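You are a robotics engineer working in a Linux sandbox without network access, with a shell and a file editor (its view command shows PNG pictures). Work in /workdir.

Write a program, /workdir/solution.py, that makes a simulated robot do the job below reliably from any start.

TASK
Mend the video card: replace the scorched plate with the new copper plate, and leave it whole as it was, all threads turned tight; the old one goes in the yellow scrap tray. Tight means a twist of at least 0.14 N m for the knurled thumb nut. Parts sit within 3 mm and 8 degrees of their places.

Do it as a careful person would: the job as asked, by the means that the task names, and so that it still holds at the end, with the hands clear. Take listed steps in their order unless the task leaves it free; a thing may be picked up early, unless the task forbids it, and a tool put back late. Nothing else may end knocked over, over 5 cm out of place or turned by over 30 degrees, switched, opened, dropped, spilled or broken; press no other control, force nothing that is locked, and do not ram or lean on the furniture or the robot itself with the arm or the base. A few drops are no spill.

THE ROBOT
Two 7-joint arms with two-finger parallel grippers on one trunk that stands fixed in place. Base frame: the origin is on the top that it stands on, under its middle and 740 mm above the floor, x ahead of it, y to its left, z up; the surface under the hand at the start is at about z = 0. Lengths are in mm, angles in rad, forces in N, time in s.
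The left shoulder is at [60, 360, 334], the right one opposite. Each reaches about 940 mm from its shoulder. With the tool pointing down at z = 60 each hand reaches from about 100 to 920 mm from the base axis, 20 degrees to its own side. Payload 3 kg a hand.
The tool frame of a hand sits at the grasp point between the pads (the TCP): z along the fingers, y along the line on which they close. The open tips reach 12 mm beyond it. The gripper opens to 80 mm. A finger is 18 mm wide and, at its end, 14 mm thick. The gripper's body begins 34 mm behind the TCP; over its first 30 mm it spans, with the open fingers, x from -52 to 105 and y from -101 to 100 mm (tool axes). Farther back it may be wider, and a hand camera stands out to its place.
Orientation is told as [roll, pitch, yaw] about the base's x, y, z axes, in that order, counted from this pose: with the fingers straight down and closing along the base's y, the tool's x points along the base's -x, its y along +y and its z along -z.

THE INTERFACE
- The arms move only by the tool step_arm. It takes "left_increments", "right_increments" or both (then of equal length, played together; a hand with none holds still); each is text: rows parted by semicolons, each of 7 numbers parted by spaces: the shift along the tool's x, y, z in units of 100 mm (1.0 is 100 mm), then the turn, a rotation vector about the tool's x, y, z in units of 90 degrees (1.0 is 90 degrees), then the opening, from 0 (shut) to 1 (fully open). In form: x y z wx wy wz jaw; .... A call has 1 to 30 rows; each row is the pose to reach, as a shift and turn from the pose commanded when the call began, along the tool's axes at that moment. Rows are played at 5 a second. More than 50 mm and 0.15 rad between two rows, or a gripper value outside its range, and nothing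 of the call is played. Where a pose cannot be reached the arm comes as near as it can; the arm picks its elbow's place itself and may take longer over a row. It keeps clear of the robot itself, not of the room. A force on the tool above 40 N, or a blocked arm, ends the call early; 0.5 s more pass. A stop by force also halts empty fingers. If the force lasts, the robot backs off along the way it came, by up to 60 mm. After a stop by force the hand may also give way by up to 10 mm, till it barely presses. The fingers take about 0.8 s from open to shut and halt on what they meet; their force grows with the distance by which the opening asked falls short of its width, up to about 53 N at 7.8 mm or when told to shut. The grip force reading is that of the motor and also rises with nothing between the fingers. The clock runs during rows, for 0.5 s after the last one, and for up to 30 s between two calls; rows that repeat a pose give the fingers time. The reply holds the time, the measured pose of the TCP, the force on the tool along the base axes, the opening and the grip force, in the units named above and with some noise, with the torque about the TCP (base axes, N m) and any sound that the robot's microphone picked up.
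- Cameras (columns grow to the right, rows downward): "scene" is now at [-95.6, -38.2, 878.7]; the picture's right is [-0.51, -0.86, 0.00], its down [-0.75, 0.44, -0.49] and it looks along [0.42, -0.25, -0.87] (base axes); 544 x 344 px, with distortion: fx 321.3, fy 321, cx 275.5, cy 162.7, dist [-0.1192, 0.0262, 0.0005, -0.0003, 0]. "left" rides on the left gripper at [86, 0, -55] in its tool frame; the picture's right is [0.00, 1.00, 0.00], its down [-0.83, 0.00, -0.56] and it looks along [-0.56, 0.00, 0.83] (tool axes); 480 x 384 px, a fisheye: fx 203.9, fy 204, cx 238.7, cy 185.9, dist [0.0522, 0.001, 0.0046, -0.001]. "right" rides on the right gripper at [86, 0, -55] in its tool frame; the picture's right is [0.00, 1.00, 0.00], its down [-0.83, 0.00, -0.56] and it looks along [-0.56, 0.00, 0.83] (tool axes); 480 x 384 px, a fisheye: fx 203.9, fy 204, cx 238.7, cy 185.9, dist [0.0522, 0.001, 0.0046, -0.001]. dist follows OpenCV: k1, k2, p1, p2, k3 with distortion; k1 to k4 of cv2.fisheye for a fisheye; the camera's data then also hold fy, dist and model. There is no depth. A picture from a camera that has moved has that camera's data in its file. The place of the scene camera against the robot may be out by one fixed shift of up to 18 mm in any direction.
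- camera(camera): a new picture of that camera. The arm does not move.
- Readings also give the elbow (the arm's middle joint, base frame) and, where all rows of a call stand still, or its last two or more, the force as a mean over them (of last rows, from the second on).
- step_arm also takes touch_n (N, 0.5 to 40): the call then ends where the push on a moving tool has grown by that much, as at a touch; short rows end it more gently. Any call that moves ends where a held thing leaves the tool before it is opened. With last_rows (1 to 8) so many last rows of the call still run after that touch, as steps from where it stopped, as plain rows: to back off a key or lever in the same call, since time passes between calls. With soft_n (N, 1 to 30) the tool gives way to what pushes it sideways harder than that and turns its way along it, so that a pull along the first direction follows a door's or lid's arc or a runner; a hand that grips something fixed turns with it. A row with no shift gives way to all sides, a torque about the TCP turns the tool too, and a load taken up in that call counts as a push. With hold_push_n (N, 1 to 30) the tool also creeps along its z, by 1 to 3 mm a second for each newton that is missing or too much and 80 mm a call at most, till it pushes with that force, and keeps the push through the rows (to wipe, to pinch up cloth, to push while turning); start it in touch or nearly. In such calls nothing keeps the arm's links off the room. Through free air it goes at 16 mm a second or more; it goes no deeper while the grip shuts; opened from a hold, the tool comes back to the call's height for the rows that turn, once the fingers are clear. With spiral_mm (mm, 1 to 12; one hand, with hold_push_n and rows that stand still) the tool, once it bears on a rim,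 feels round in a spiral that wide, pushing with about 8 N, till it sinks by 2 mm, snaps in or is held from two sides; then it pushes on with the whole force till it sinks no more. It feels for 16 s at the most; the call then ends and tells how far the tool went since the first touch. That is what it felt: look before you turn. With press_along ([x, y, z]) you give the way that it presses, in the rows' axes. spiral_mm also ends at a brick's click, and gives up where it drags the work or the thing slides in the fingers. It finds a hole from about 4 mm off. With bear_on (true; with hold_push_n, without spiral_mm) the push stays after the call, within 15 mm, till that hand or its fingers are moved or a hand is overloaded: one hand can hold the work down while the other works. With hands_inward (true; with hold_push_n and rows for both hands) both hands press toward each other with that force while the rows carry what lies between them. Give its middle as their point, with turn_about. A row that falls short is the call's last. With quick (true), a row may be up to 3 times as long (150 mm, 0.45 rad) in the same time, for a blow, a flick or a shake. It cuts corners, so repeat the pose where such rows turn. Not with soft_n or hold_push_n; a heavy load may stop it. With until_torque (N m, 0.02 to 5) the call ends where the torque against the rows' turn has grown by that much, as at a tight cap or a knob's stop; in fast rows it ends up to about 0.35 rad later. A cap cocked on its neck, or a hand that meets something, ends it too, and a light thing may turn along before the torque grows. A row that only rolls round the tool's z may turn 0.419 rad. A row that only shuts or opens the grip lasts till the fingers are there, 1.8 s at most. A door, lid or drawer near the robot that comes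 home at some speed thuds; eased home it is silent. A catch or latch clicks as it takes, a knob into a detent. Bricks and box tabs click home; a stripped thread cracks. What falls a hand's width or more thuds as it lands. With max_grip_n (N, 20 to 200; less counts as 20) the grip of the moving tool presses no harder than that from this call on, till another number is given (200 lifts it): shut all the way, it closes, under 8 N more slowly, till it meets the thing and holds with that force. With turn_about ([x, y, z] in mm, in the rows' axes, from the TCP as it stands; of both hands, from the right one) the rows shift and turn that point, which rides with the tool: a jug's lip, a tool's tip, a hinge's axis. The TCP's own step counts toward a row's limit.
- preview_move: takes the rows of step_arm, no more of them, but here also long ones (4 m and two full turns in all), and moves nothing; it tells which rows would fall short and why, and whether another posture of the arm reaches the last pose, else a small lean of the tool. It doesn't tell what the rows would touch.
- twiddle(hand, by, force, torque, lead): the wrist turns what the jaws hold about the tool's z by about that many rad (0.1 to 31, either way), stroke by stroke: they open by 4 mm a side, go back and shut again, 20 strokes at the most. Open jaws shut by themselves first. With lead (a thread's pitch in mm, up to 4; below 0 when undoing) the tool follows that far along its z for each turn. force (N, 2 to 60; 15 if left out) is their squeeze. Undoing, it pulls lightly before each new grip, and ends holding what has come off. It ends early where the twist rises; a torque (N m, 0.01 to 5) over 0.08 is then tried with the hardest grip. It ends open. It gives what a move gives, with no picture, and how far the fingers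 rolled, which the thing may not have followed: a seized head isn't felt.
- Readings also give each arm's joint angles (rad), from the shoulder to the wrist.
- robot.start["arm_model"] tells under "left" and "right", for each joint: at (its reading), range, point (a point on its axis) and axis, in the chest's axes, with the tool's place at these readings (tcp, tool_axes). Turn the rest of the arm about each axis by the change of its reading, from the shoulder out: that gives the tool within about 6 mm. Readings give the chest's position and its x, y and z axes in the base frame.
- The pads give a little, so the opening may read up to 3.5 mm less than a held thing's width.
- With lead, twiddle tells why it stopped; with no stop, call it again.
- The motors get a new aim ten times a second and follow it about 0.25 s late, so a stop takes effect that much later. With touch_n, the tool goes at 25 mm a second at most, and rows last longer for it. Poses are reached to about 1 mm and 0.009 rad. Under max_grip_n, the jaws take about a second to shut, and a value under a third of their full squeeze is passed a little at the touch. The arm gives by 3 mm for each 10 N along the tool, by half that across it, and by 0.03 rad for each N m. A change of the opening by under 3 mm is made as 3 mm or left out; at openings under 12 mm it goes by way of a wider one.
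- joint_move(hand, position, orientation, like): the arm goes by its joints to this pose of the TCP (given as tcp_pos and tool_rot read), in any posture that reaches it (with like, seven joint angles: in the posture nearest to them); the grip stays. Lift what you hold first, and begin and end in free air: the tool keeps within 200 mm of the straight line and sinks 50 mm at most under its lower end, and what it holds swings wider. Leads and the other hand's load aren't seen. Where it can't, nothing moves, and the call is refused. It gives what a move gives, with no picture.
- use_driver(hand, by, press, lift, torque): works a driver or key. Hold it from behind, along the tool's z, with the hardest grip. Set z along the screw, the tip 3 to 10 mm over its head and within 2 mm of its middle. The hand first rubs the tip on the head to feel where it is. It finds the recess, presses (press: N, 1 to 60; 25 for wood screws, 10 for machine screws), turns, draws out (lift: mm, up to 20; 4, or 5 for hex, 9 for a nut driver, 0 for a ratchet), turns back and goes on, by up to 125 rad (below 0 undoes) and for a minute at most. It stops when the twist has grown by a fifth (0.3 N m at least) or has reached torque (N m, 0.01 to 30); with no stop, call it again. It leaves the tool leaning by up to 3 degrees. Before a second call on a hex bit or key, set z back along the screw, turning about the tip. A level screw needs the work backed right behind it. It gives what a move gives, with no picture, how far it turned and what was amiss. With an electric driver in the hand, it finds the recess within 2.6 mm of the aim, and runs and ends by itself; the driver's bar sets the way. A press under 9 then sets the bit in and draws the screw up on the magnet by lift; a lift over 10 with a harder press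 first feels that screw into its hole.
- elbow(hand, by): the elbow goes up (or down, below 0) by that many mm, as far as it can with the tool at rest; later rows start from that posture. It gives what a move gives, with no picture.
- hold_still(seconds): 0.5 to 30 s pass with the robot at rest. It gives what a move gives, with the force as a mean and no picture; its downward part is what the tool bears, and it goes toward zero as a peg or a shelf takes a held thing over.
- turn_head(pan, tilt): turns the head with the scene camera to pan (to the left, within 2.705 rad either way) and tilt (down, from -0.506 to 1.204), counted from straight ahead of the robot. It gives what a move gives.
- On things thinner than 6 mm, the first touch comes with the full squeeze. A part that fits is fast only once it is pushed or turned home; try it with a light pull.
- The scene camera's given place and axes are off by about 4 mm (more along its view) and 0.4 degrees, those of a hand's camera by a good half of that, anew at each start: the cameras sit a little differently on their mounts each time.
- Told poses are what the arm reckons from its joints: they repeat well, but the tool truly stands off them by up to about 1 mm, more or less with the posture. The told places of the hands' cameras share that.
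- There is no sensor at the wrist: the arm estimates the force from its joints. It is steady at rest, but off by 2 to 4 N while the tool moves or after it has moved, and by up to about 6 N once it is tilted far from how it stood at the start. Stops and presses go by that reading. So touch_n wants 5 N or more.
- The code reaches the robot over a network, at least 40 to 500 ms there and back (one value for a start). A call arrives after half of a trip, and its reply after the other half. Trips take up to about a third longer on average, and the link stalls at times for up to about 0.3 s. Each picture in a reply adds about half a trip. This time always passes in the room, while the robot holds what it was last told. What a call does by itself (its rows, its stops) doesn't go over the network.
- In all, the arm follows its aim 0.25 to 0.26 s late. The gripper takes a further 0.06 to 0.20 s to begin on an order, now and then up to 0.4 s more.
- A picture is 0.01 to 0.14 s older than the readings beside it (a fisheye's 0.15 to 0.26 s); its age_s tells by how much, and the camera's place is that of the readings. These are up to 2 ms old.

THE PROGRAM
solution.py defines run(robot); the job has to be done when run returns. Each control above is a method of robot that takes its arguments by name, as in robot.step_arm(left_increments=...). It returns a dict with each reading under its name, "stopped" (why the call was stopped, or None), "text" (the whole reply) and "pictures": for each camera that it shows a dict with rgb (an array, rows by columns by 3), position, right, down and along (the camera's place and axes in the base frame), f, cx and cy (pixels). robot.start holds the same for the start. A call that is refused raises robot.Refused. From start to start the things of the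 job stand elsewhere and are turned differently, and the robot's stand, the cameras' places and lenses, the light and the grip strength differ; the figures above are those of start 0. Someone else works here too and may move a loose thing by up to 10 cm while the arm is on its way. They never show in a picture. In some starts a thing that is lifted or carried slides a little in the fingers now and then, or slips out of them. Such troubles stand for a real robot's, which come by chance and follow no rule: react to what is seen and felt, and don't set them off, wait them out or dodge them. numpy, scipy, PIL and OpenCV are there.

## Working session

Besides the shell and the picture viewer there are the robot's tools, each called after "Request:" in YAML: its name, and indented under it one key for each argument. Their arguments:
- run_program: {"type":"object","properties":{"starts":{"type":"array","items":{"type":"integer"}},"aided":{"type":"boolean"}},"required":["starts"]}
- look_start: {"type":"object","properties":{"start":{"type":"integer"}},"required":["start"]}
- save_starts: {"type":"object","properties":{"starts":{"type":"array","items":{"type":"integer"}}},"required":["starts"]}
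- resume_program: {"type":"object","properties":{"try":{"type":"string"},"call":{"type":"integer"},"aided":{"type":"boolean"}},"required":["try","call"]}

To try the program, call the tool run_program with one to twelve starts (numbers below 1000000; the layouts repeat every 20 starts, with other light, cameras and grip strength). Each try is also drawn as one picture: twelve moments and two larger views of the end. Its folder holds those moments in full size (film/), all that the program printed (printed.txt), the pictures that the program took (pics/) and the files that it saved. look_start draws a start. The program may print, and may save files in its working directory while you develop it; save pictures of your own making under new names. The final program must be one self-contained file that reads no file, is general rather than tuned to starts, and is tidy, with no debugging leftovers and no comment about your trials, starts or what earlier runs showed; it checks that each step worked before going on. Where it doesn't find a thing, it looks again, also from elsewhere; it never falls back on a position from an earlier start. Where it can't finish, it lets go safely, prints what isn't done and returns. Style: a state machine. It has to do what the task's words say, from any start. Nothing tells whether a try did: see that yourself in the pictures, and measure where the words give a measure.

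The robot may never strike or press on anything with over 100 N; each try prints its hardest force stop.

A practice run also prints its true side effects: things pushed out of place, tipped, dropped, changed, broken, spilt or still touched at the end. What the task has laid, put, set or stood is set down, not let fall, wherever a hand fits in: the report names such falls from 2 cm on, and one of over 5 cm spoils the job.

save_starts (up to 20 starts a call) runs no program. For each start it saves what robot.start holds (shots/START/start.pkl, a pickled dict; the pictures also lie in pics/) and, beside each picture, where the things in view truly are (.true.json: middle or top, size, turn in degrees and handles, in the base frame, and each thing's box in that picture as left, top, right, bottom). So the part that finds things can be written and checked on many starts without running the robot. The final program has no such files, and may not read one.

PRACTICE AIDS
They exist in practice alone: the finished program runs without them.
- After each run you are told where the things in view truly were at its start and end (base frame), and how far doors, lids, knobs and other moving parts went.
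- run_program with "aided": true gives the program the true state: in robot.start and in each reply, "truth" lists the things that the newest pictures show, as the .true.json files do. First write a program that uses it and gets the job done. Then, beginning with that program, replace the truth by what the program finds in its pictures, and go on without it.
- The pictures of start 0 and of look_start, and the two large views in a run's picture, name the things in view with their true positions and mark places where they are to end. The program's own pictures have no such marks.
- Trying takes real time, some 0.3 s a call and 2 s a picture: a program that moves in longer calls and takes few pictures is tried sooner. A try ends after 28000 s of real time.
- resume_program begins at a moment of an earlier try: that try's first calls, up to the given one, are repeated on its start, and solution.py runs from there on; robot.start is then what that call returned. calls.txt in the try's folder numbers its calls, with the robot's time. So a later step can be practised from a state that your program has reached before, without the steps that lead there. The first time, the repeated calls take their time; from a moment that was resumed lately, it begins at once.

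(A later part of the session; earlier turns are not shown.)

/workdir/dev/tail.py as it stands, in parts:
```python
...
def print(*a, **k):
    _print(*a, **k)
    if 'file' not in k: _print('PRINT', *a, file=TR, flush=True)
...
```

```bash
cd /workdir && grep -h -B6 "^  insert" runs/03[0-4]*/trace.txt | grep -E "spiral|insert" | cut -c1-330 | head -150
```

```text
   #237 t595 r rows3 {'hold_push_n': 5.0, 'spiral_mm': 3} [253.2, -279.9, 32.6] [0.0, 0.449, 0.003] F [2.0, -1.2, 1.1] Mz 0.19 w 38.9 [-1.23 -0.68  1.92  2.88  1.2   0.99 -0.55]  the right tool went since the first touch: [0.9, 1.1, -1.6] | stopped in row 3 (right hand): it sank and bears again, or is held from two sides; the co
  insert True over 1.10 [ 1.18 -1.03  1.1  -0.    0.    0.23]
   #267 t651 r rows3 {'hold_push_n': 5.0, 'spiral_mm': 3} [245.3, -267.4, 36.9] [-0.009, 0.218, 1.574] F [0.6, 0.9, 3.1] Mz 0.17 w 57.8 [-1.7  -0.49  2.16  2.76 -2.31 -0.28  1.24]  the right tool went since the first touch: [0.7, 1.8, -45.8]
  insert True over 0.25 [-1.79  0.78  0.25  0.51 -1.2   0.35]
   #240 t508 r rows3 {'hold_push_n': 5.0, 'spiral_mm': 3} [195.1, -30.4, 28.8] [-0.002, 0.194, -1.571] F [0.3, 1.3, 2.2] Mz 0.09 w 38.8 [ 0.93  0.43  0.34  2.44  2.56 -0.13  0.23]  the right tool went since the first touch: [-0.6, -2.1, -3.4] | stops so far: 1, the hardest at 51 N | stopped in row 3 (right hand): it sank and bea
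  insert True over -0.00 [ 1.95  0.05 -0.   -0.11 -0.29  0.11]
  insert True over 0.20 [ 0.08  0.37  0.2  -0.   -0.06 -0.12]
  insert True over -0.10 [ 0.19 -0.14 -0.1  -0.    0.11  0.11]
   #338 t685 r rows3 {'hold_push_n': 5.0, 'spiral_mm': 3} [195.4, 56.7, 72.1] [0.002, -0.002, -2.096] F [0.2, -0.3, 3.7] Mz 0.15 w 18.5 [ 0.33  0.39  0.81  2.55 -0.73  0.42 -2.4 ]  the right tool went since the first touch: [0.0, 0.0, 0.0] | stops so far: 2, the hardest at 51 N | stopped in row 3 (right hand): it sank and bears 
  insert True over -0.80 [-0.2   0.97 -0.8   0.06  0.1   0.01]
   #428 t906 r rows3 {'hold_push_n': 5.0, 'spiral_mm': 3} [194.9, -115.9, 72.4] [0.0, -0.002, -0.007] F [0.7, -0.1, 3.0] Mz 0.13 w 19.9 [-0.22 -0.54  1.7   2.95  1.38  0.55  0.16]  the right tool went since the first touch: [-0.1, -0.9, -8.4] | stops so far: 3, the hardest at 51 N | stopped in row 3 (right hand): the force on th
  insert True over -0.40 [-1.56 -0.11 -0.4   0.   -0.   -0.3 ]
   #294 t686 r rows3 {'hold_push_n': 5.0, 'spiral_mm': 3} [254.0, -280.2, 32.4] [0.0, 0.447, 0.0] F [1.5, -2.1, 0.7] Mz -0.13 w 38.8 [ 1.95  0.77 -1.24  2.88  1.25  1.07 -0.57]  the right tool went since the first touch: [-0.2, 0.5, 0.0] | stopped in row 3 (right hand): it sank and bears again, or is held from two sides; the com
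  insert True over 0.26 [-0.08  0.77  0.26 -0.   -0.29 -0.02]
   #327 t762 r rows3 {'hold_push_n': 5.0, 'spiral_mm': 3} [245.5, -243.3, 38.6] [-0.009, 0.314, 1.551] F [8.6, -8.0, 2.9] Mz 1.2 w 57.7 [-0.38 -1.29  1.98  2.97  1.59  1.18 -1.64]  the right tool went since the first touch: [-0.7, 1.9, 0.3]
  insert True over 1.10 [-1.82 -1.2   1.1   0.48 -0.81 -0.99]
  insert True over 1.25 [-0.63 -0.49  1.25 -0.   -0.03 -0.  ]
  insert True over -0.50 [-0.12  0.63 -0.5   0.34 -0.11 -0.26]
   #526 t1231 r rows3 {'hold_push_n': 5.0, 'spiral_mm': 3} [243.8, -366.2, 73.6] [-0.002, -0.122, -2.616] F [0.2, -0.2, 2.6] Mz 0.13 w 20.0 [-0.26  0.19  0.43  2.79  2.75 -0.32  0.03]  the right tool went since the first touch: [-2.1, 0.9, -9.5] | stopped in row 3 (right hand): it sank and bears again, or is held from two sides;
  insert True over -0.40 [-2.16 -0.21 -0.4  -0.09  0.18  0.08]
   #212 t524 l rows3 {'hold_push_n': 5.0, 'spiral_mm': 3} [194.7, 69.4, 30.1] [-0.002, 0.391, -1.571] F [-1.4, -2.7, -1.2] Mz -0.11 w 38.9 [ 0.51  0.34  0.58  2.67 -0.61  0.65  0.1 ]  the left tool went since the first touch: [-0.2, 0.3, -0.2] | stopped in row 3 (left hand): it sank and bears again, or is held from two sides; th
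  insert True over -0.10 [ 0.26 -0.35 -0.1  -0.4   0.11 -0.17]
   #237 t575 l rows3 {'hold_push_n': 5.0, 'spiral_mm': 3} [194.9, 69.5, 42.7] [0.002, 0.147, -1.578] F [-0.2, 0.3, -4.6] Mz -0.11 w 57.6 [ 0.67  0.19  0.38  2.83 -0.53  0.29 -0.02]  the left tool went since the first touch: [0.7, -0.8, 0.3] | stopped in row 3 (left hand): it sank and bears again, or is held from two sides; the c
  insert False over 5.40 [ 0.72  0.45  5.4   0.11 -0.   -0.63]
  insert True over -0.10 [-0.48  0.2  -0.1  -0.11  0.06 -0.08]
   #292 t690 l rows3 {'hold_push_n': 5.0, 'spiral_mm': 3} [195.9, 70.7, 52.9] [0.005, -0.004, 1.576] F [-1.5, -4.1, 0.3] Mz 0.04 w 57.2 [ 0.52  0.5   0.79  2.49  2.25 -0.45  0.52]  the left tool went since the first touch: [1.8, 0.9, -0.1] | stopped in row 3 (left hand): it sank and bears again, or is held from two sides; the co
  insert True over -0.20 [-0.91  1.47 -0.2  -0.29  0.34  0.1 ]
  insert True over -0.20 [ 0.71 -0.29 -0.2  -0.   -0.    0.32]
  insert True over -0.10 [ 0.24 -0.15 -0.1   0.29  0.11  0.17]
   #224 t462 l rows3 {'hold_push_n': 5.0, 'spiral_mm': 3} [194.1, 69.4, 41.5] [0.0, 0.148, -1.571] F [1.3, 0.2, -2.1] Mz 0.02 w 57.5 [ 0.94  0.18  0.15  2.84 -0.37  0.27 -0.13]  the left tool went since the first touch: [-1.6, 0.0, 0.2] | stopped in row 3 (left hand): it sank and bears again, or is held from two sides; the comma
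  insert False over 4.00 [ 0.2  -0.94  4.   -0.   -0.    0.03]
  insert True over 0.40 [ 0.21 -0.24  0.4   0.   -0.11  0.03]
  insert True over -0.00 [ 0.33 -0.53 -0.    0.11 -0.23  0.02]
  insert True over 0.19 [ 0.46 -0.47  0.19 -0.   -0.06 -0.15]
  insert True over -0.41 [ 0.01  0.26 -0.41 -0.22  0.17 -0.32]
   #367 t880 r rows3 {'hold_push_n': 5.0, 'spiral_mm': 3} [245.1, -289.0, 60.5] [0.009, 0.22, 1.58] F [1.4, 1.0, 0.1] Mz 0.05 w 57.4 [-1.54 -0.5   1.9   2.82 -2.29 -0.36  1.11]  the right tool went since the first touch: [1.4, 0.7, -31.8] | stopped in row 3 (right hand): it sank and bears again, or is held from two sides; the co
  insert False over 6.50 [-1.58  1.56  6.5  -0.5  -1.21  0.39]
   #395 t944 r rows3 {'hold_push_n': 5.0, 'spiral_mm': 3} [243.9, -288.7, 54.0] [-0.002, 0.211, 1.574] F [0.8, 0.0, 0.2] Mz 0.12 w 57.0 [-1.57 -0.5   1.91  2.85 -2.19 -0.33  1.  ]  the right tool went since the first touch: [0.0, 1.8, -0.2] | stopped in row 3 (right hand): it sank and bears again, or is held from two sides; the 
  insert True over 0.14 [-2.27  0.24  0.14  0.11 -0.52  0.17]
   #425 t1012 r rows3 {'hold_push_n': 5.0, 'spiral_mm': 3} [242.6, -243.3, 73.1] [-0.002, 0.0, -3.142] F [0.5, 2.0, 1.6] Mz 0.13 w 18.5 [ 0.05  0.18  0.68  2.77  2.68 -0.25  1.17]  the right tool went since the first touch: [-0.1, 0.0, -7.4] | stopped in row 3 (right hand): it sank and bears again, or is held from two sides; the
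  insert True over 0.40 [-0.83 -0.51  0.4   0.11  0.   -0.06]
   #620 t1451 r rows3 {'hold_push_n': 5.0, 'spiral_mm': 3} [244.1, -416.4, 73.4] [0.002, -0.122, -2.62] F [0.1, 0.5, -0.6] Mz 0.25 w 19.9 [ 0.76  0.31 -1.15  2.81 -2.52 -0.33 -1.51]  the right tool went since the first touch: [-0.1, -1.2, -9.0] | stopped in row 3 (right hand): it sank and bears again, or is held from two sides; 
  insert True over -0.80 [ 0.56  1.49 -0.8   0.11 -0.   -0.14]
   #205 t431 l rows3 {'hold_push_n': 5.0, 'spiral_mm': 3} [194.6, 69.3, 29.1] [0.002, 0.195, -1.573] F [1.9, 1.1, -0.5] Mz 0.09 w 39.1 [ 0.54  0.28  0.48  2.77 -0.7   0.36  0.12]  the left tool went since the first touch: [-0.6, -0.3, -2.2] | stopped in row 3 (left hand): it sank and bears again, or is held from two sides; the c
  insert True over 0.10 [-0.65 -0.63  0.1  -0.23 -0.11  0.  ]
  insert True over 0.17 [ 0.17 -0.74  0.72 -0.1   0.16 -0.  ]
   #429 t1048 r rows3 {'hold_push_n': 5.0, 'spiral_mm': 3} [245.3, -186.4, 69.5] [-0.004, 1.148, 1.566] F [-2.3, -1.9, 1.2] Mz 0.32 w 17.7 [ 0.52  0.49  0.51  2.47 -0.63  1.47  0.06]  the right tool went since the first touch: [0.7, -0.2, -8.8] | stopped in row 3 (right hand): it sank and bears again, or is held from two sides; 
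  insert True over -4.03 [-4.03  1.15  0.15 -0.14  0.22 -0.09]
   #280 t690 r rows3 {'hold_push_n': 5.0, 'spiral_mm': 3} [246.7, -365.4, 76.2] [-0.002, -0.124, -2.611] F [-2.4, 1.7, 0.5] Mz 0.0 w 18.0 [ 1.03  0.33 -1.2   2.83 -2.47 -0.37 -1.34]  the right tool went since the first touch: [-1.0, 0.7, -7.5] | stopped in row 3 (right hand): it sank and bears again, or is held from two sides; t
  insert True over 1.90 [-0.74 -0.8   1.9  -0.21  0.01  0.02]
   #179 t371 l rows3 {'hold_push_n': 5.0, 'spiral_mm': 3} [197.2, 133.4, 72.6] [-0.002, 0.003, -0.785] F [0.8, -0.7, 2.0] Mz 0.09 w 19.4 [ 0.35  0.32  0.87  2.66  2.41 -0.36 -2.04]  the left tool went since the first touch: [-1.4, 1.2, -9.4] | stopped in row 3 (left hand): it sank and bears again, or is held from two sides; the 
  insert True over -0.60 [-1.02  1.34 -0.6  -0.11  0.07 -0.1 ]
  insert True over 1.10 [ 0.3   0.54  1.1  -0.14 -0.21  0.19]
   #505 t1174 l rows3 {'hold_push_n': 5.0, 'spiral_mm': 3} [204.9, 135.7, 74.9] [0.002, -0.951, -2.876] F [1.8, -0.3, 1.6] Mz 0.02 w 17.8 [-1.66 -0.34  2.32  2.68  0.96  1.28 -3.1 ]  the left tool went since the first touch: [-1.2, 1.0, -9.5] | stopped in row 3 (left hand): it sank and bears again, or is held from two sides; the
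  insert True over 0.27 [ 0.27 -1.45 -0.81  0.19  0.04 -0.07]
  insert True over 0.10 [0.1  0.57 0.67 0.19 0.22 0.07]
   #458 t1214 r rows3 {'hold_push_n': 5.0, 'spiral_mm': 3} [195.5, 154.8, 71.7] [0.003, 0.002, 2.091] F [0.7, -2.3, 0.3] Mz -0.06 w 18.5 [ 0.62  0.54  0.65  2.24 -0.63  0.55 -0.34]  the right tool went since the first touch: [0.1, -1.0, -9.2] | stopped in row 3 (right hand): it sank and bears again, or is held from two sides; th
  insert True over -0.80 [-0.72  0.92 -0.8   0.28 -0.03  0.01]
  insert True over 0.00 [-0.13 -0.69  0.    0.11  0.    0.35]
  insert True over 1.80 [ 1.8   0.77 -0.53 -0.03 -0.3   0.11]
  insert True over -0.12 [-0.12  0.29 -0.25 -0.16 -0.01 -0.07]
  insert True over -0.75 [-0.75 -0.44 -0.32 -0.13 -0.13  0.23]
   #185 t479 r rows3 {'hold_push_n': 5.0, 'spiral_mm': 3} [249.2, -472.9, 76.2] [0.003, -0.954, 2.098] F [0.1, -3.1, -0.2] Mz 0.3 w 17.8 [-1.    0.25  0.25  2.67  0.21  1.17 -3.01]  the right tool went since the first touch: [0.0, 0.0, 0.0] | stopped in row 3 (right hand): it sank and bears again, or is held from two sides; the 
  insert True over 1.73 [ 1.73  1.13 -0.26  0.43 -0.07 -0.1 ]
   #174 t423 r rows3 {'hold_push_n': 5.0, 'spiral_mm': 3} [155.5, -62.9, 72.9] [0.0, 0.002, 2.878] F [-1.1, 2.3, 0.7] Mz -0.13 w 18.5 [ 1.06  0.02  0.19  2.98 -0.03  0.14 -1.6 ]  the right tool went since the first touch: [-0.3, -1.2, -7.8] | stops so far: 3, the hardest at 61 N | stopped in row 3 (right hand): it sank and bears
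  insert True over 0.30 [-1.82  0.1   0.3  -0.23  0.   -0.09]
   #528 t1196 l rows3 {'hold_push_n': 5.0, 'spiral_mm': 3} [35.2, -185.1, 72.5] [0.0, -0.002, -1.313] F [0.7, -0.3, 0.2] Mz -0.05 w 19.8 [ 0.53  0.89  1.08  2.14 -1.12  0.87  1.01]  the left tool went since the first touch: [1.2, -2.5, -9.5] | stops so far: 3, the hardest at 61 N | stopped in row 3 (left hand): it sank and bears
  insert True over -0.50 [-2.45 -1.5  -0.5   0.   -0.   -0.22]
   #245 t605 r rows3 {'hold_push_n': 5.0, 'spiral_mm': 3} [256.9, -279.6, 32.9] [-0.005, 0.618, 0.002] F [1.5, -0.7, -0.5] Mz 0.09 w 38.9 [-1.37 -0.77  1.97  2.77  1.07  1.18 -0.53]  the right tool went since the first touch: [0.1, 0.6, -0.8] | stopped in row 3 (right hand): it sank and bears again, or is held from two sides; th
  insert True over 1.28 [ 0.65  0.85  1.28 -0.23 -0.12  0.4 ]
  insert True over 0.00 [-0.64  0.13  0.    0.23  0.06 -0.07]
   #274 t603 r rows3 {'hold_push_n': 5.0, 'spiral_mm': 3} [253.5, -279.4, 32.5] [0.0, 0.583, 0.014] F [-1.2, -0.2, 0.3] Mz -0.03 w 39.0 [ 1.85  0.83 -1.21  2.8   1.15  1.21 -0.57]  the right tool went since the first touch: [1.1, 0.0, -1.3] | stopped in row 3 (right hand): it sank and bears again, or is held from two sides; the 
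  insert True over 0.74 [ 0.2  -1.67  0.74  0.29  0.    0.75]
  insert True over 0.52 [ 0.25  0.16  0.52  0.    0.29 -0.33]
  insert True over 0.05 [-0.51  0.21  0.05 -0.11 -0.06 -0.07]
  insert True over -0.40 [-0.39  0.13 -0.4   0.   -0.   -0.14]
   #444 t954 r rows3 {'hold_push_n': 5.0, 'spiral_mm': 3} [244.3, -366.4, 75.0] [0.0, -0.122, -2.614] F [2.1, -1.6, -0.1] Mz -0.06 w 18.5 [-0.26  0.18  0.43  2.79  2.76 -0.32  0.01]  the right tool went since the first touch: [-0.6, 0.0, 0.3] | stopped in row 3 (right hand): it sank and bears again, or is held from two sides; th
  insert True over 0.60 [-0.58 -0.58  0.6  -0.    0.17  0.18]
   #289 t689 r rows3 {'hold_push_n': 5.0, 'spiral_mm': 3} [258.2, -279.4, 32.6] [0.004, 0.609, 0.014] F [-2.4, 0.5, -2.1] Mz 0.03 w 38.8 [-1.35 -0.79  1.96  2.77  1.1   1.2  -0.56]  the right tool went since the first touch: [-0.9, 0.2, -1.9] | stopped in row 3 (right hand): it sank and bears again, or is held from two sides; th
  insert True over 0.50 [-0.23  0.51  0.5   0.19 -0.51  0.31]
   #314 t740 r rows3 {'hold_push_n': 5.0, 'spiral_mm': 3} [245.2, -245.6, 37.4] [0.009, 0.302, 1.574] F [0.4, 0.2, -3.0] Mz -0.03 w 57.7 [-0.34 -1.39  2.    2.97  1.65  1.29 -1.68]  the right tool went since the first touch: [-1.7, -2.1, -45.9] | stopped in row 3 (right hand): it sank and bears again, or is held from two sides; 
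  insert True over -0.48 [ 1.42 -1.59 -0.48 -0.49 -0.34 -0.32]
   #342 t793 r rows3 {'hold_push_n': 5.0, 'spiral_mm': 3} [245.1, -226.9, 54.1] [0.0, 0.26, 1.583] F [-0.6, 0.8, 0.0] Mz 0.05 w 57.4 [-0.34 -1.28  1.89  2.98  1.56  1.2  -1.66]  the right tool went since the first touch: [-0.9, 0.2, -42.7] | stopped in row 3 (right hand): it sank and bears again, or is held from two sides; the c
  insert True over -0.08 [-0.89 -1.15 -0.08  0.   -0.57  0.34]
   #366 t838 r rows3 {'hold_push_n': 5.0, 'spiral_mm': 3} [245.1, -192.9, 72.7] [0.002, -0.002, 0.529] F [0.0, 1.4, 0.7] Mz 0.0 w 19.5 [ 0.07  0.27  0.86  2.71  2.44 -0.32 -2.09]  the right tool went since the first touch: [-1.1, 1.1, -9.5] | stopped in row 3 (right hand): it sank and bears again, or is held from two sides; the 
  insert True over -0.20 [ 1.59 -0.4  -0.2  -0.06 -0.1  -0.05]
   #438 t1024 r rows3 {'hold_push_n': 5.0, 'spiral_mm': 3} [246.0, -365.1, 73.2] [-0.002, -0.117, -2.615] F [-0.3, -1.5, 0.9] Mz 0.06 w 20.1 [-0.24  0.19  0.4   2.78  2.77 -0.32  0.  ]  the right tool went since the first touch: [-1.5, 0.9, -9.5] | stopped in row 3 (right hand): it sank and bears again, or is held from two sides
  insert True over -0.30 [-1.62  0.17 -0.3   0.16  0.04 -0.2 ]
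  insert True over 1.41 [-0.55 -0.34  1.41  0.06 -0.21 -0.  ]
   #250 t507 l rows3 {'hold_push_n': 5.0, 'spiral_mm': 3} [258.2, 193.4, 37.8] [0.003, 0.152, -2.365] F [0.9, -0.7, -3.8] Mz 0.03 w 57.6 [ 1.5   0.42 -0.87  2.7  -2.26 -0.22  0.58]  the left tool went since the first touch: [-1.0, 0.2, 0.4] | stopped in row 3 (left hand): it sank and bears again, or is held from two sides; the c
  insert True over 0.30 [ 0.82 -0.64  0.3   0.17 -0.   -0.63]
  insert True over 0.00 [-0.53 -0.18  0.   -0.11 -0.    0.03]
  insert True over 0.00 [ 0.35 -0.6   0.    0.11 -0.11  0.06]
  insert True over 0.30 [ 0.05  0.03  0.3   0.   -0.06  0.16]
   #292 t658 l rows3 {'hold_push_n': 5.0, 'spiral_mm': 3} [193.9, 71.5, 52.8] [-0.002, -0.003, 1.569] F [-0.2, -1.3, 2.4] Mz 0.12 w 57.1 [ 0.63  0.46  0.68  2.48  2.36 -0.41  0.43]  the left tool went since the first touch: [-0.9, 1.3, 0.0] | stops so far: 6, the hardest at 82 N | stopped in row 3 (left hand): it sank and bears 
  insert True over 0.10 [-1.29 -0.58  0.1   0.11  0.06  0.07]
  insert True over 0.30 [ 0.18  0.02  0.3   0.11 -0.12 -0.43]
  insert True over 1.20 [-0.21 -0.41  1.2   0.1   0.06  0.09]
   #268 t654 r rows3 {'hold_push_n': 5.0, 'spiral_mm': 3} [253.7, -379.8, 32.6] [0.0, 0.577, 0.012] F [1.1, -0.3, 2.2] Mz 0.41 w 38.8 [-0.65  0.18  0.5   2.92 -0.28  0.65  0.13]  the right tool went since the first touch: [-0.2, -0.2, 0.0] | stopped in row 3 (right hand): it sank and bears again, or is held from two sides; the c
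  insert True over 0.38 [-0.47  0.76  0.38 -0.11 -0.    0.74]
   #302 t725 r rows3 {'hold_push_n': 5.0, 'spiral_mm': 3} [245.6, -416.2, 38.0] [0.0, 0.312, -1.578] F [1.4, -1.7, 5.6] Mz 0.2 w 57.7 [-1.03  0.42  0.26  2.71 -2.69 -0.27 -2.8 ]  the right tool went since the first touch: [-0.9, -0.3, -45.8]
  insert True over 0.31 [ 0.58 -0.49  0.31  0.    0.8  -0.36]
   #329 t779 r rows3 {'hold_push_n': 5.0, 'spiral_mm': 3} [245.0, -432.8, 54.6] [-0.01, 0.257, -1.583] F [0.3, -1.7, 3.4] Mz 0.13 w 57.4 [-0.48  0.32 -0.37  2.79 -2.29 -0.37 -3.25]  the right tool went since the first touch: [-2.0, -1.4, -43.1] | stopped in row 3 (right hand): it sank and bears again, or is held from two sides; 
  insert True over 0.16 [ 1.7  -0.88  0.16 -0.55  0.4  -0.5 ]
   #349 t825 r rows3 {'hold_push_n': 5.0, 'spiral_mm': 3} [246.9, -293.2, 74.4] [0.0, -0.117, -2.648] F [1.0, 0.3, 0.4] Mz 0.16 w 18.5 [ 1.29  0.35 -1.15  2.8  -2.37 -0.41 -1.08]  the right tool went since the first touch: [0.0, 0.0, 0.0] | stopped in row 3 (right hand): it sank and bears again, or is held from two sides; the co
  insert True over 0.50 [ 0.4   0.62  0.5   0.1  -0.06 -1.67]
   #493 t1249 r rows3 {'hold_push_n': 5.0, 'spiral_mm': 3} [245.9, -464.3, 75.6] [-0.014, -0.117, 1.011] F [-0.1, -1.2, 1.1] Mz -0.06 w 18.5 [-0.59  0.14 -0.28  2.82 -2.49 -0.26  0.63]  the right tool went since the first touch: [0.6, 0.9, 0.5] | stopped in row 3 (right hand): it sank and bears again, or is held from two sides; 
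  insert True over 1.60 [ 0.99  0.98  1.6  -0.79  0.19 -2.12]
   #307 t625 r rows3 {'hold_push_n': 5.0, 'spiral_mm': 3} [248.2, -380.2, 32.8] [0.0, 0.593, -0.001] F [-1.3, -4.5, 5.5] Mz 0.18 w 38.9 [-0.21  0.16  0.11  2.94 -0.12  0.64  0.02]  the right tool went since the first touch: [-4.4, 0.0, -0.9]
  insert True over 1.29 [-0.48  3.72  1.29  0.69 -0.   -0.06]
   #351 t712 r rows3 {'hold_push_n': 5.0, 'spiral_mm': 3} [251.2, -381.0, 34.4] [-0.007, 0.585, 0.028] F [1.8, 1.8, -1.1] Mz 0.08 w 38.9 [-1.85 -0.45  2.06  2.9   0.66  0.78 -0.55]  the right tool went since the first touch: [-0.9, -0.2, -1.5] | stopped in row 3 (right hand): it sank and bears again, or is held from two sides; t
  insert False over 2.76 [-1.6   0.47  2.76  0.28  0.34  1.82]
   #374 t756 r rows3 {'hold_push_n': 5.0, 'spiral_mm': 3} [254.8, -381.1, 33.4] [-0.002, 0.581, -0.004] F [0.7, 0.7, 0.6] Mz 0.0 w 38.9 [-1.85 -0.48  2.06  2.88  0.72  0.8  -0.57]  the right tool went since the first touch: [2.5, -1.6, -1.5] | stopped in row 3 (right hand): it sank and bears again, or is held from two sides; the
  insert True over 1.31 [-1.38 -2.63  1.31  0.06  0.1  -0.17]
   #409 t818 r rows3 {'hold_push_n': 5.0, 'spiral_mm': 3} [245.1, -427.3, 40.2] [-0.005, 0.208, -1.568] F [0.0, 3.2, -3.4] Mz -0.19 w 57.7 [-0.68  0.33 -0.13  2.8  -2.33 -0.25 -3.19]  the right tool went since the first touch: [1.4, 0.6, 0.2] | stopped in row 3 (right hand): it sank and bears again, or is held from two sides; th
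  insert False over 3.33 [-0.41  0.94  3.33 -0.28  0.63  0.21]
  insert True over 0.49 [ 0.09  0.18  0.49  0.   -0.11  0.1 ]
  insert True over 0.11 [-0.46 -0.78  0.11  0.11  0.16  0.07]
   #544 t1062 r rows3 {'hold_push_n': 5.0, 'spiral_mm': 3} [246.2, -287.0, 71.7] [0.002, 1.149, 1.58] F [-0.5, 5.9, 5.6] Mz 0.13 w 17.7 [ 1.46  0.34 -0.5   2.77 -0.5   1.13 -0.19]  the right tool went since the first touch: [2.1, -0.9, -9.3] | stopped in row 3 (right hand): it sank and bears again, or is held from two sides; the
  insert True over -1.65 [-1.65  2.16 -0.44  0.42 -0.01  0.05]
  insert True over -0.70 [ 0.02 -0.46 -0.7   0.19 -0.09  0.11]
   #380 t762 l rows3 {'hold_push_n': 5.0, 'spiral_mm': 3} [94.3, -124.4, 27.6] [-0.002, -0.002, -2.358] F [1.6, -0.1, 1.5] Mz 0.0 w 39.1 [ 0.52  0.74  0.85  2.31 -1.11  0.6  -0.1 ]  the left tool went since the first touch: [-0.3, 0.5, -2.0] | stops so far: 1, the hardest at 50 N | stopped in row 3 (left hand): it sank and bears
  insert True over 0.00 [ 0.44  0.81  0.    0.11 -0.11  0.07]
  insert True over 0.10 [-0.3   0.01  0.1  -0.    0.   -0.04]
  insert True over 0.06 [-0.5   0.37  0.06 -0.   -0.03 -0.21]
   #455 t877 l rows3 {'hold_push_n': 5.0, 'spiral_mm': 3} [34.7, -184.5, 72.5] [0.0, 0.007, -1.841] F [1.3, 0.6, 2.1] Mz 0.02 w 19.9 [ 0.53  0.9   1.08  2.14 -1.12  0.87  0.48]  the left tool went since the first touch: [0.7, 1.0, -8.5] | stops so far: 1, the hardest at 50 N | stopped in row 3 (left hand): it sank and bears agai
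  insert True over -0.30 [ 0.63 -1.09 -0.3  -0.14 -0.25 -0.31]
   #676 t1250 l rows3 {'hold_push_n': 5.0, 'spiral_mm': 3} [164.6, -65.7, 75.0] [-0.016, -0.846, 2.878] F [1.6, -0.5, 2.3] Mz 0.12 w 17.8 [ 0.1   0.85  0.98  2.21 -0.1   1.04 -2.21]  the left tool went since the first touch: [1.6, 1.2, -9.5] | stops so far: 1, the hardest at 50 N | stopped in row 3 (left hand): it sank and bears
  insert True over 0.39 [ 0.39 -1.16  0.86 -0.61  0.22  0.61]
   #381 t822 r rows3 {'hold_push_n': 5.0, 'spiral_mm': 3} [254.7, -279.2, 32.9] [-0.004, 0.578, 0.01] F [1.7, -0.7, 1.0] Mz -0.18 w 38.7 [ 1.86  0.85 -1.22  2.79  1.16  1.23 -0.58]  the right tool went since the first touch: [0.7, 1.9, -2.8] | stopped in row 3 (right hand): it sank and bears again, or is held from two sides; the
  insert True over 0.78 [ 2.57 -0.88  0.78 -0.07  0.19  0.8 ]
   #411 t878 r rows3 {'hold_push_n': 5.0, 'spiral_mm': 3} [245.9, -245.4, 38.9] [0.009, 0.307, 1.578] F [0.7, -0.6, -3.4] Mz 0.05 w 57.6 [-0.28 -1.53  2.02  2.98  1.7   1.44 -1.67]  the right tool went since the first touch: [-0.3, 1.2, -45.8] | stopped in row 3 (right hand): it sank and bears again, or is held from two sides; t
  insert True over 0.85 [-0.85  0.05  0.85 -0.49 -0.4   0.36]
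   #439 t931 r rows3 {'hold_push_n': 5.0, 'spiral_mm': 3} [245.7, -226.9, 55.0] [0.01, 0.237, 1.583] F [1.4, -1.5, 0.0] Mz 0.04 w 57.2 [-0.32 -1.36  1.89  2.99  1.61  1.29 -1.68]  the right tool went since the first touch: [-0.8, 2.8, -43.2] | stopped in row 3 (right hand): it sank and bears again, or is held from two sides; the
  insert True over -0.57 [-3.04  0.08 -0.57 -0.56  0.51  0.67]
   #469 t984 r rows3 {'hold_push_n': 5.0, 'spiral_mm': 3} [244.9, -194.5, 72.6] [0.002, -0.006, 0.518] F [1.4, -0.8, 1.2] Mz 0.11 w 18.5 [ 0.04  0.27  0.9   2.72  2.4  -0.32 -2.02]  the right tool went since the first touch: [-0.1, 1.0, -8.9] | stopped in row 3 (right hand): it sank and bears again, or is held from two sides; th
  insert True over -0.60 [ 0.45 -1.9  -0.6  -0.16  0.04 -0.22]
   #628 t1406 r rows3 {'hold_push_n': 5.0, 'spiral_mm': 3} [251.1, -370.2, 71.2] [0.009, 1.148, -0.532] F [-0.1, 1.1, 4.0] Mz -0.09 w 17.6 [-2.13 -0.92  2.06  2.54  0.79  1.72 -0.54]  the right tool went since the first touch: [-1.1, 1.5, -9.5] | stopped in row 3 (right hand): it sank and bears again, or is held from two sides; 
  insert True over -1.91 [-1.91 -0.57 -1.52 -0.85  0.1   0.21]
   #641 t1299 r rows3 {'hold_push_n': 5.0, 'spiral_mm': 3} [31.6, -130.0, 32.0] [-0.005, 0.0, -0.784] F [-0.9, -0.7, 1.3] Mz -0.08 w 39.0 [-1.38 -0.3   2.8   2.77 -2.26 -0.13 -1.8 ]  the right tool went since the first touch: [-1.1, 0.1, 0.1] | stops so far: 13, the hardest at 92 N | stopped in row 3 (right hand): the force on t
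  insert False over 3.01 [ 1.34  1.43  3.01  0.29 -0.06  0.15]
   #681 t1383 r rows3 {'hold_push_n': 5.0, 'spiral_mm': 3} [25.7, -122.8, 29.7] [0.004, 0.407, -2.36] F [0.8, 0.6, -1.2] Mz -0.14 w 38.9 [-0.3  -0.39  2.2   2.83 -2.44  0.1   0.47]  the right tool went since the first touch: [-0.3, -0.1, -0.8] | stops so far: 13, the hardest at 92 N | stopped in row 3 (right hand): it sank and b
  insert True over -0.60 [ 0.74 -0.23 -0.6   0.21  0.11 -0.24]
  insert True over 0.44 [-0.34  0.33  0.44 -0.    0.29  0.02]
  insert True over 0.03 [-0.01 -0.58  0.03  0.11 -0.11  0.08]
   #914 t1770 r rows3 {'hold_push_n': 5.0, 'spiral_mm': 3} [-35.1, -185.2, 73.6] [-0.002, -0.009, -0.784] F [1.5, 0.2, 5.8] Mz 0.09 w 19.2 [ 1.15  0.21  1.2   2.89  2.33 -0.27  0.77]  the right tool went since the first touch: [-0.7, -2.0, -8.0] | stops so far: 13, the hardest at 92 N
  insert True over 0.70 [-1.54  0.9   0.7  -0.07  0.35  0.15]
   #1120 t2102 r rows3 {'hold_push_n': 5.0, 'spiral_mm': 3} [85.6, -62.8, 74.7] [0.0, 0.004, 2.351] F [0.6, 0.1, 3.9] Mz -0.07 w 18.4 [-0.89 -0.43  2.19  2.57 -2.29 -0.46  1.33]  the right tool went since the first touch: [-1.2, -0.6, -7.5] | stops so far: 13, the hardest at 92 N | stopped in row 3 (right hand): it sank and bear
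  insert True over 1.40 [-1.19  1.28  1.4  -0.1   0.06 -0.23]
   #213 t430 l rows3 {'hold_push_n': 5.0, 'spiral_mm': 3} [267.5, 184.9, 32.8] [-0.002, 0.621, -0.787] F [0.3, -1.1, -0.1] Mz -0.09 w 38.9 [-1.17 -0.68  2.1   2.62  0.73  1.02 -0.61]  the left tool went since the first touch: [0.0, -0.3, 0.0] | stopped in row 3 (left hand): it sank and bears again, or is held from two sides; the
```

```bash
cd /workdir && sed -n 340,350p runs/034_start2/calls.txt | cut -c1-250; ls runs/034_start2; for r in $(grep -l "insert False" runs/03[0-4]*/trace.txt); do echo $r; grep -A0 -n "insert False" $r | cut -c1-120; done
```

```text
340 794.5 s step_arm
341 799.4 s step_arm
342 801.0 s step_arm
343 802.0 s step_arm
344 804.0 s joint_move
345 805.4 s joint_move
346 807.0 s joint_move
347 808.5 s joint_move
348 810.1 s joint_move
349 811.7 s joint_move
350 813.1 s joint_move
calls.txt
film
film.png
fits.pkl
log.pkl
pics
printed.txt
solution.py
trace.txt
runs/031_start5/trace.txt
657:  insert False over 5.40 [ 0.72  0.45  5.4   0.11 -0.   -0.63]
runs/031_start7/trace.txt
723:  insert False over 4.00 [ 0.2  -0.94  4.   -0.   -0.    0.03]
runs/031_start78/trace.txt
436:  insert False over 6.50 [-1.58  1.56  6.5  -0.5  -1.21  0.39]
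runs/033_start113/trace.txt
453:  insert False over 2.76 [-1.6   0.47  2.76  0.28  0.34  1.82]
--
529:  insert False over 3.33 [-0.41  0.94  3.33 -0.28  0.63  0.21]
runs/033_start35/trace.txt
1829:  insert False over 3.01 [ 1.34  1.43  3.01  0.29 -0.06  0.15]
runs/034_start2/trace.txt
444:  insert False over 2.55 [ 0.24 -0.29  2.55  0.5  -0.39  1.75]
```

```bash
cd /workdir && for x in "031_start5 650 700" "031_start7 716 760" "031_start78 428 470" "033_start113 521 565"; do set -- $x; echo "--- $1"; sed -n "$2,$3p" runs/$1/trace.txt | grep -E "insert|spiral|touch_n|PRINT|==|picture" | cut -c1-260 | head -14; done
cat > solution.py <<'E'
import numpy as np, math
from scipy.spatial.transform import Rotation
def show(tag, r):
    print(tag, r['right_tcp_pos'], r['right_tool_rot'], 'F', r['right_force'], r.get('right_mean force'), 'M', r['right_moment'], 'w', r['right_grip_width'], r['stopped'])
def run(robot):
    r = robot.start
    print({k: v for k, v in r.items() if k not in ('pictures', 'text', 'arm_model', 'truth')})
    print(r['text'])
    show('start', r)
    R = Rotation.from_euler('xyz', r['right_tool_rot']).as_matrix() @ np.diag([-1., 1, -1])
    r = robot.step_arm(right_increments='; '.join(['0 0 0 0 0 0 0'] * 4)); show('still', r)
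    for i in range(4):
        F = np.array(r['right_force']) * (1, 1, 0); M = np.array([0, 0, r['right_moment'][2]])
        s = R.T @ F * 0.15 / 100; w = R.T @ M * 0.03 / (math.pi / 2)
        row = ' '.join('%.5f' % v for v in (*s, *w, 0))
        r = robot.step_arm(right_increments='; '.join([row] * 3)); show('give', r)
    s = R.T @ np.array([0, 0, -6.0]) / 100
    r = robot.step_arm(right_increments='; '.join(' '.join('%.5f' % v for v in (*s * k / 4, 0, 0, 0, 0)) for k in range(1, 5)), touch_n=5); show('lower', r)
    r = robot.step_arm(right_increments='; '.join(' '.join('%.5f' % v for v in (*s * -k * 0.7, 0, 0, 0, 0)) for k in range(1, 14)), touch_n=14); show('up', r)
    p = robot.camera(camera='right')
    print([(t['name'], t['centre'], t['tilt']) for t in p['truth'] if 'centre' in t] if isinstance(p['truth'], list) else p['truth'])
E
```

```text
--- 031_start5
   #235 t563 l rows8 {'touch_n': 5.0} [194.2, 69.7, 74.9] [0.003, 0.154, -1.564] F [-1.7, -3.3, -3.7] Mz 0.11 w 57.6 [ 0.62  0.04  0.5   2.87 -0.24  0.38 -0.21]  
   #236 t567 l rows14 {'touch_n': 5.0} [193.9, 70.2, 42.7] [0.004, 0.147, -1.567] F [0.7, -3.0, -1.8] Mz 0.11 w 57.6 [ 0.67  0.19  0.37  2.84 -0.53  0.29 -0.01]  stopped in row 13 (left hand): the force on the tool changed by as much as was asked; the commande
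   #237 t575 l rows3 {'hold_push_n': 5.0, 'spiral_mm': 3} [194.9, 69.5, 42.7] [0.002, 0.147, -1.578] F [-0.2, 0.3, -4.6] Mz -0.11 w 57.6 [ 0.67  0.19  0.38  2.83 -0.53  0.29 -0.02]  the left tool went since the first touch: [0.7, -0.8, 0.3] | stopped in row 3 
  insert False over 5.40 [ 0.72  0.45  5.4   0.11 -0.   -0.63]
PRINT Trouble at "put the heat sink and the shroud back": the heat sink does not go into its place.
== RECOVER heat sink left t575
   #240 t582 l rows6 {'touch_n': 6} [359.8, -4.4, 27.4] [0.0, 0.148, -1.569] F [0.1, -2.7, -2.8] Mz 0.06 w 57.6 [ 0.55  0.48  0.29  2.35 -0.51  0.49 -0.27]  
   #241 t584 l rows11 {'touch_n': 6} [359.7, -4.5, 22.4] [0.0, 0.148, -1.569] F [0.2, -1.4, -3.1] Mz -0.03 w 57.6 [ 0.56  0.49  0.29  2.35 -0.52  0.49 -0.27]  stopped in row 4 (left hand): the force on the tool changed by as much as was asked; the commanded po
   #244 picture 38 sink [360.0, -4.0, 10.0] y-90.0 t0; fan [360.0, 29.0, 22.0] y-90.0 t0; fan [360.0, -37.0, 22.0] y-90.0 t0; shroud [314.0, 295.0, 15.0] y-60.0 t0
== SEAT_COOLER heat sink left t589
   #248 picture 39 sink [360.0, -4.0, 10.0] y-90.0 t0; fan [360.0, 29.0, 22.0] y-90.0 t0; fan [360.0, -37.0, 22.0] y-90.0 t0; shroud [314.0, 295.0, 15.0] y-60.0 t0
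   #250 t600 l rows11 {'touch_n': 7} [359.3, -4.7, 17.6] [0.0, 0.148, -1.569] F [-0.2, -2.9, 0.5] Mz 0.12 w 79.6 [ 0.63  0.49  0.22  2.35 -0.47  0.46 -0.3 ]  
   #252 t605 l rows9 {'touch_n': 14, 'max_grip_n': 200} [359.1, -5.3, 55.4] [0.0, 0.148, -1.571] F [-1.0, -3.0, -3.7] Mz -0.1 w 57.8 [ 0.59  0.39  0.28  2.38 -0.41  0.53 -0.35]  
   #253 picture 40 sink [359.0, -5.0, 48.0] y-90.0 t0; fan [359.0, 28.0, 60.0] y-90.0 t0; fan [359.0, -38.0, 60.0] y-90.0 t0; shroud [314.0, 295.0, 15.0] y-60.0 t0
--- 031_start7
   #222 t455 l rows8 {'touch_n': 5.0} [195.3, 69.4, 75.2] [0.0, 0.148, -1.567] F [0.4, 1.1, -1.2] Mz -0.12 w 57.5 [ 0.92  0.04  0.21  2.87 -0.19  0.37 -0.26]  
   #223 t458 l rows14 {'touch_n': 5.0} [195.7, 69.5, 41.7] [0.0, 0.148, -1.567] F [0.0, 1.0, -3.0] Mz -0.04 w 57.5 [ 0.94  0.18  0.14  2.84 -0.36  0.27 -0.13]  stopped in row 13 (left hand): the force on the tool changed by as much as was asked; the commanded 
   #224 t462 l rows3 {'hold_push_n': 5.0, 'spiral_mm': 3} [194.1, 69.4, 41.5] [0.0, 0.148, -1.571] F [1.3, 0.2, -2.1] Mz 0.02 w 57.5 [ 0.94  0.18  0.15  2.84 -0.37  0.27 -0.13]  the left tool went since the first touch: [-1.6, 0.0, 0.2] | stopped in row 3 (lef
  insert False over 4.00 [ 0.2  -0.94  4.   -0.   -0.    0.03]
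PRINT Trouble at "put the heat sink and the shroud back": the heat sink does not go into its place.
== RECOVER heat sink left t462
   #227 t468 l rows6 {'touch_n': 6} [345.6, 54.3, 28.1] [0.0, 0.148, -1.571] F [-0.1, 1.0, -2.2] Mz 0.05 w 57.5 [ 0.75  0.37  0.05  2.55 -0.36  0.36 -0.43]  
   #228 t470 l rows11 {'touch_n': 6} [345.3, 54.9, 21.6] [0.0, 0.148, -1.571] F [0.2, 0.8, -2.3] Mz 0.0 w 57.5 [ 0.75  0.39  0.05  2.54 -0.37  0.34 -0.42]  stopped in row 5 (left hand): the force on the tool changed by as much as was asked; the commanded pose 
   #231 picture 35 sink [346.0, 55.0, 10.0] y-90.0 t0; fan [345.0, 88.0, 22.0] y-90.0 t0; fan [345.0, 22.0, 22.0] y-90.0 t0; shroud [315.0, 295.0, 15.0] y-91.0 t0
== SEAT_COOLER heat sink left t475
   #235 picture 36 sink [346.0, 55.0, 10.0] y-90.0 t0; fan [345.0, 88.0, 22.0] y-90.0 t0; fan [345.0, 22.0, 22.0] y-90.0 t0; shroud [315.0, 295.0, 15.0] y-91.0 t0
   #237 t485 l rows11 {'touch_n': 7} [345.1, 54.1, 17.4] [0.0, 0.148, -1.571] F [-0.1, -0.3, 0.1] Mz -0.02 w 79.6 [ 0.81  0.4  -0.    2.54 -0.32  0.33 -0.45]  
   #239 t489 l rows9 {'touch_n': 14, 'max_grip_n': 200} [344.9, 54.5, 54.9] [0.0, 0.148, -1.571] F [0.0, 0.3, -1.7] Mz -0.27 w 57.5 [ 0.78  0.28  0.04  2.57 -0.28  0.41 -0.49]  
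   #240 picture 37 sink [345.0, 55.0, 47.0] y-90.0 t0; fan [345.0, 88.0, 59.0] y-90.0 t0; fan [345.0, 22.0, 59.0] y-90.0 t0; shroud [315.0, 295.0, 15.0] y-91.0 t0
--- 031_start78
   #361 t862 r rows3 {'touch_n': 7} [244.1, -290.9, 101.5] [0.002, 0.199, 1.574] F [-0.4, 0.9, 0.1] Mz 0.2 w 57.4 [-1.26 -0.47  1.6   2.82 -2.46 -0.47  1.27]  
   #366 t870 r rows8 {'touch_n': 5.0} [243.8, -290.0, 93.5] [-0.005, 0.203, 1.569] F [2.7, 3.2, -2.3] Mz 0.05 w 57.4 [-1.3  -0.48  1.65  2.83 -2.42 -0.44  1.24]  stopped in row 7 (right hand): the force on the tool changed by as much as was asked; the commande
   #367 t880 r rows3 {'hold_push_n': 5.0, 'spiral_mm': 3} [245.1, -289.0, 60.5] [0.009, 0.22, 1.58] F [1.4, 1.0, 0.1] Mz 0.05 w 57.4 [-1.54 -0.5   1.9   2.82 -2.29 -0.36  1.11]  the right tool went since the first touch: [1.4, 0.7, -31.8] | stopped in row 3 (r
  insert False over 6.50 [-1.58  1.56  6.5  -0.5  -1.21  0.39]
PRINT Trouble at "put the heat sink and the shroud back": the shroud does not go into its place.
== RECOVER shroud right t880
   #370 t889 r rows6 {'touch_n': 6} [160.5, -43.6, 42.1] [-0.002, 0.204, 3.138] F [-0.8, 1.5, -0.8] Mz -0.05 w 57.4 [-1.05 -0.56  2.29  2.45 -2.42 -0.33  0.64]  
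   #371 t891 r rows11 {'touch_n': 6} [160.1, -43.4, 34.4] [-0.002, 0.202, 3.136] F [0.4, 0.7, 0.2] Mz 0.12 w 57.4 [-1.08 -0.57  2.32  2.45 -2.39 -0.31  0.62]  stopped in row 5 (right hand): the force on the tool changed by as much as was asked; the commanded p
   #374 picture 36 sink [244.0, -331.0, 30.0] y-90.0 t0; fan [244.0, -298.0, 42.0] y-90.0 t0; fan [244.0, -364.0, 42.0] y-90.0 t0; shroud [200.0, -43.0, 15.0] y0.0 t0
== SEAT_COOLER shroud right t896
   #378 picture 37 sink [244.0, -331.0, 30.0] y-90.0 t0; fan [244.0, -298.0, 42.0] y-90.0 t0; fan [244.0, -364.0, 42.0] y-90.0 t0; shroud [200.0, -43.0, 15.0] y0.0 t0
   #380 t904 r rows7 {'touch_n': 7} [159.3, -42.5, 31.1] [-0.002, 0.202, 3.136] F [0.6, 0.7, 0.7] Mz 0.1 w 80.1 [-1.08 -0.58  2.32  2.45 -2.35 -0.31  0.58]  
   #382 t908 r rows9 {'touch_n': 14, 'max_grip_n': 200} [159.3, -42.6, 69.5] [-0.002, 0.203, 3.138] F [-0.6, -0.2, -2.7] Mz 0.02 w 57.0 [-0.92 -0.53  2.16  2.45 -2.48 -0.4   0.71]  
   #383 picture 38 sink [244.0, -331.0, 30.0] y-90.0 t0; fan [244.0, -298.0, 42.0] y-90.0 t0; fan [244.0, -364.0, 42.0] y-90.0 t0; shroud [200.0, -43.0, 53.0] y0.0 t0
--- 033_start113
   #407 t806 r rows8 {'touch_n': 5.0} [244.2, -427.3, 75.6] [0.0, 0.195, -1.567] F [-0.4, 2.5, -1.1] Mz 0.02 w 57.7 [-0.33  0.2  -0.44  2.81 -2.45 -0.36 -3.01]  
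   #408 t809 r rows14 {'touch_n': 5.0} [243.6, -426.9, 40.6] [0.0, 0.204, -1.564] F [0.8, 3.0, -0.6] Mz 0.1 w 57.7 [-0.72  0.32 -0.11  2.81 -2.32 -0.24 -3.22]  stopped in row 14 (right hand): the force on the tool changed by as much as was asked; the commanded
   #409 t818 r rows3 {'hold_push_n': 5.0, 'spiral_mm': 3} [245.1, -427.3, 40.2] [-0.005, 0.208, -1.568] F [0.0, 3.2, -3.4] Mz -0.19 w 57.7 [-0.68  0.33 -0.13  2.8  -2.33 -0.25 -3.19]  the right tool went since the first touch: [1.4, 0.6, 0.2] | stopped in row 
  insert False over 3.33 [-0.41  0.94  3.33 -0.28  0.63  0.21]
PRINT Trouble at "put the heat sink and the shroud back": the heat sink does not go into its place.
== RECOVER heat sink right t818
   #412 t826 r rows6 {'touch_n': 6} [195.4, -133.4, 27.0] [0.003, 0.201, -0.522] F [1.4, 3.7, -1.1] Mz 0.14 w 57.7 [ 0.56  0.43  0.11  2.6  -2.48 -0.23 -2.61]  
   #413 t828 r rows11 {'touch_n': 6} [195.5, -134.1, 20.4] [0.004, 0.202, -0.524] F [0.6, 2.7, -1.1] Mz -0.15 w 57.7 [ 0.53  0.45  0.13  2.6  -2.48 -0.21 -2.63]  stopped in row 5 (right hand): the force on the tool changed by as much as was asked; the commande
   #416 picture 42 sink [154.0, -109.0, 10.0] y-30.0 t0; fan [126.0, -92.0, 22.0] y-30.0 t0; fan [183.0, -125.0, 22.0] y-30.0 t0; shroud [4.0, -695.0, 15.0] y120.0 t0
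== SEAT_COOLER heat sink right t832
   #425 picture 43 sink [154.0, -109.0, 10.0] y-30.0 t0; fan [126.0, -92.0, 22.0] y-30.0 t0; fan [183.0, -125.0, 22.0] y-30.0 t0; shroud [4.0, -695.0, 15.0] y120.0 t0
   #427 t845 r rows11 {'touch_n': 7} [200.2, -134.6, 17.7] [-0.003, 0.197, -0.525] F [0.8, 2.7, 0.1] Mz -0.06 w 79.5 [ 0.61  0.45  0.    2.63 -2.25 -0.23 -2.88]  
   #430 t851 r rows9 {'touch_n': 14, 'max_grip_n': 200} [200.5, -134.9, 55.2] [0.0, 0.197, -0.532] F [-0.1, 2.3, -1.8] Mz 0.05 w 57.7 [ 0.82  0.33 -0.17  2.64 -2.36 -0.34 -2.71]  
   #431 picture 44 sink [155.0, -108.0, 47.0] y-30.0 t0; fan [127.0, -91.0, 59.0] y-30.0 t0; fan [184.0, -124.0, 59.0] y-30.0 t0; shroud [4.0, -695.0, 15.0] y120.0 t0
```

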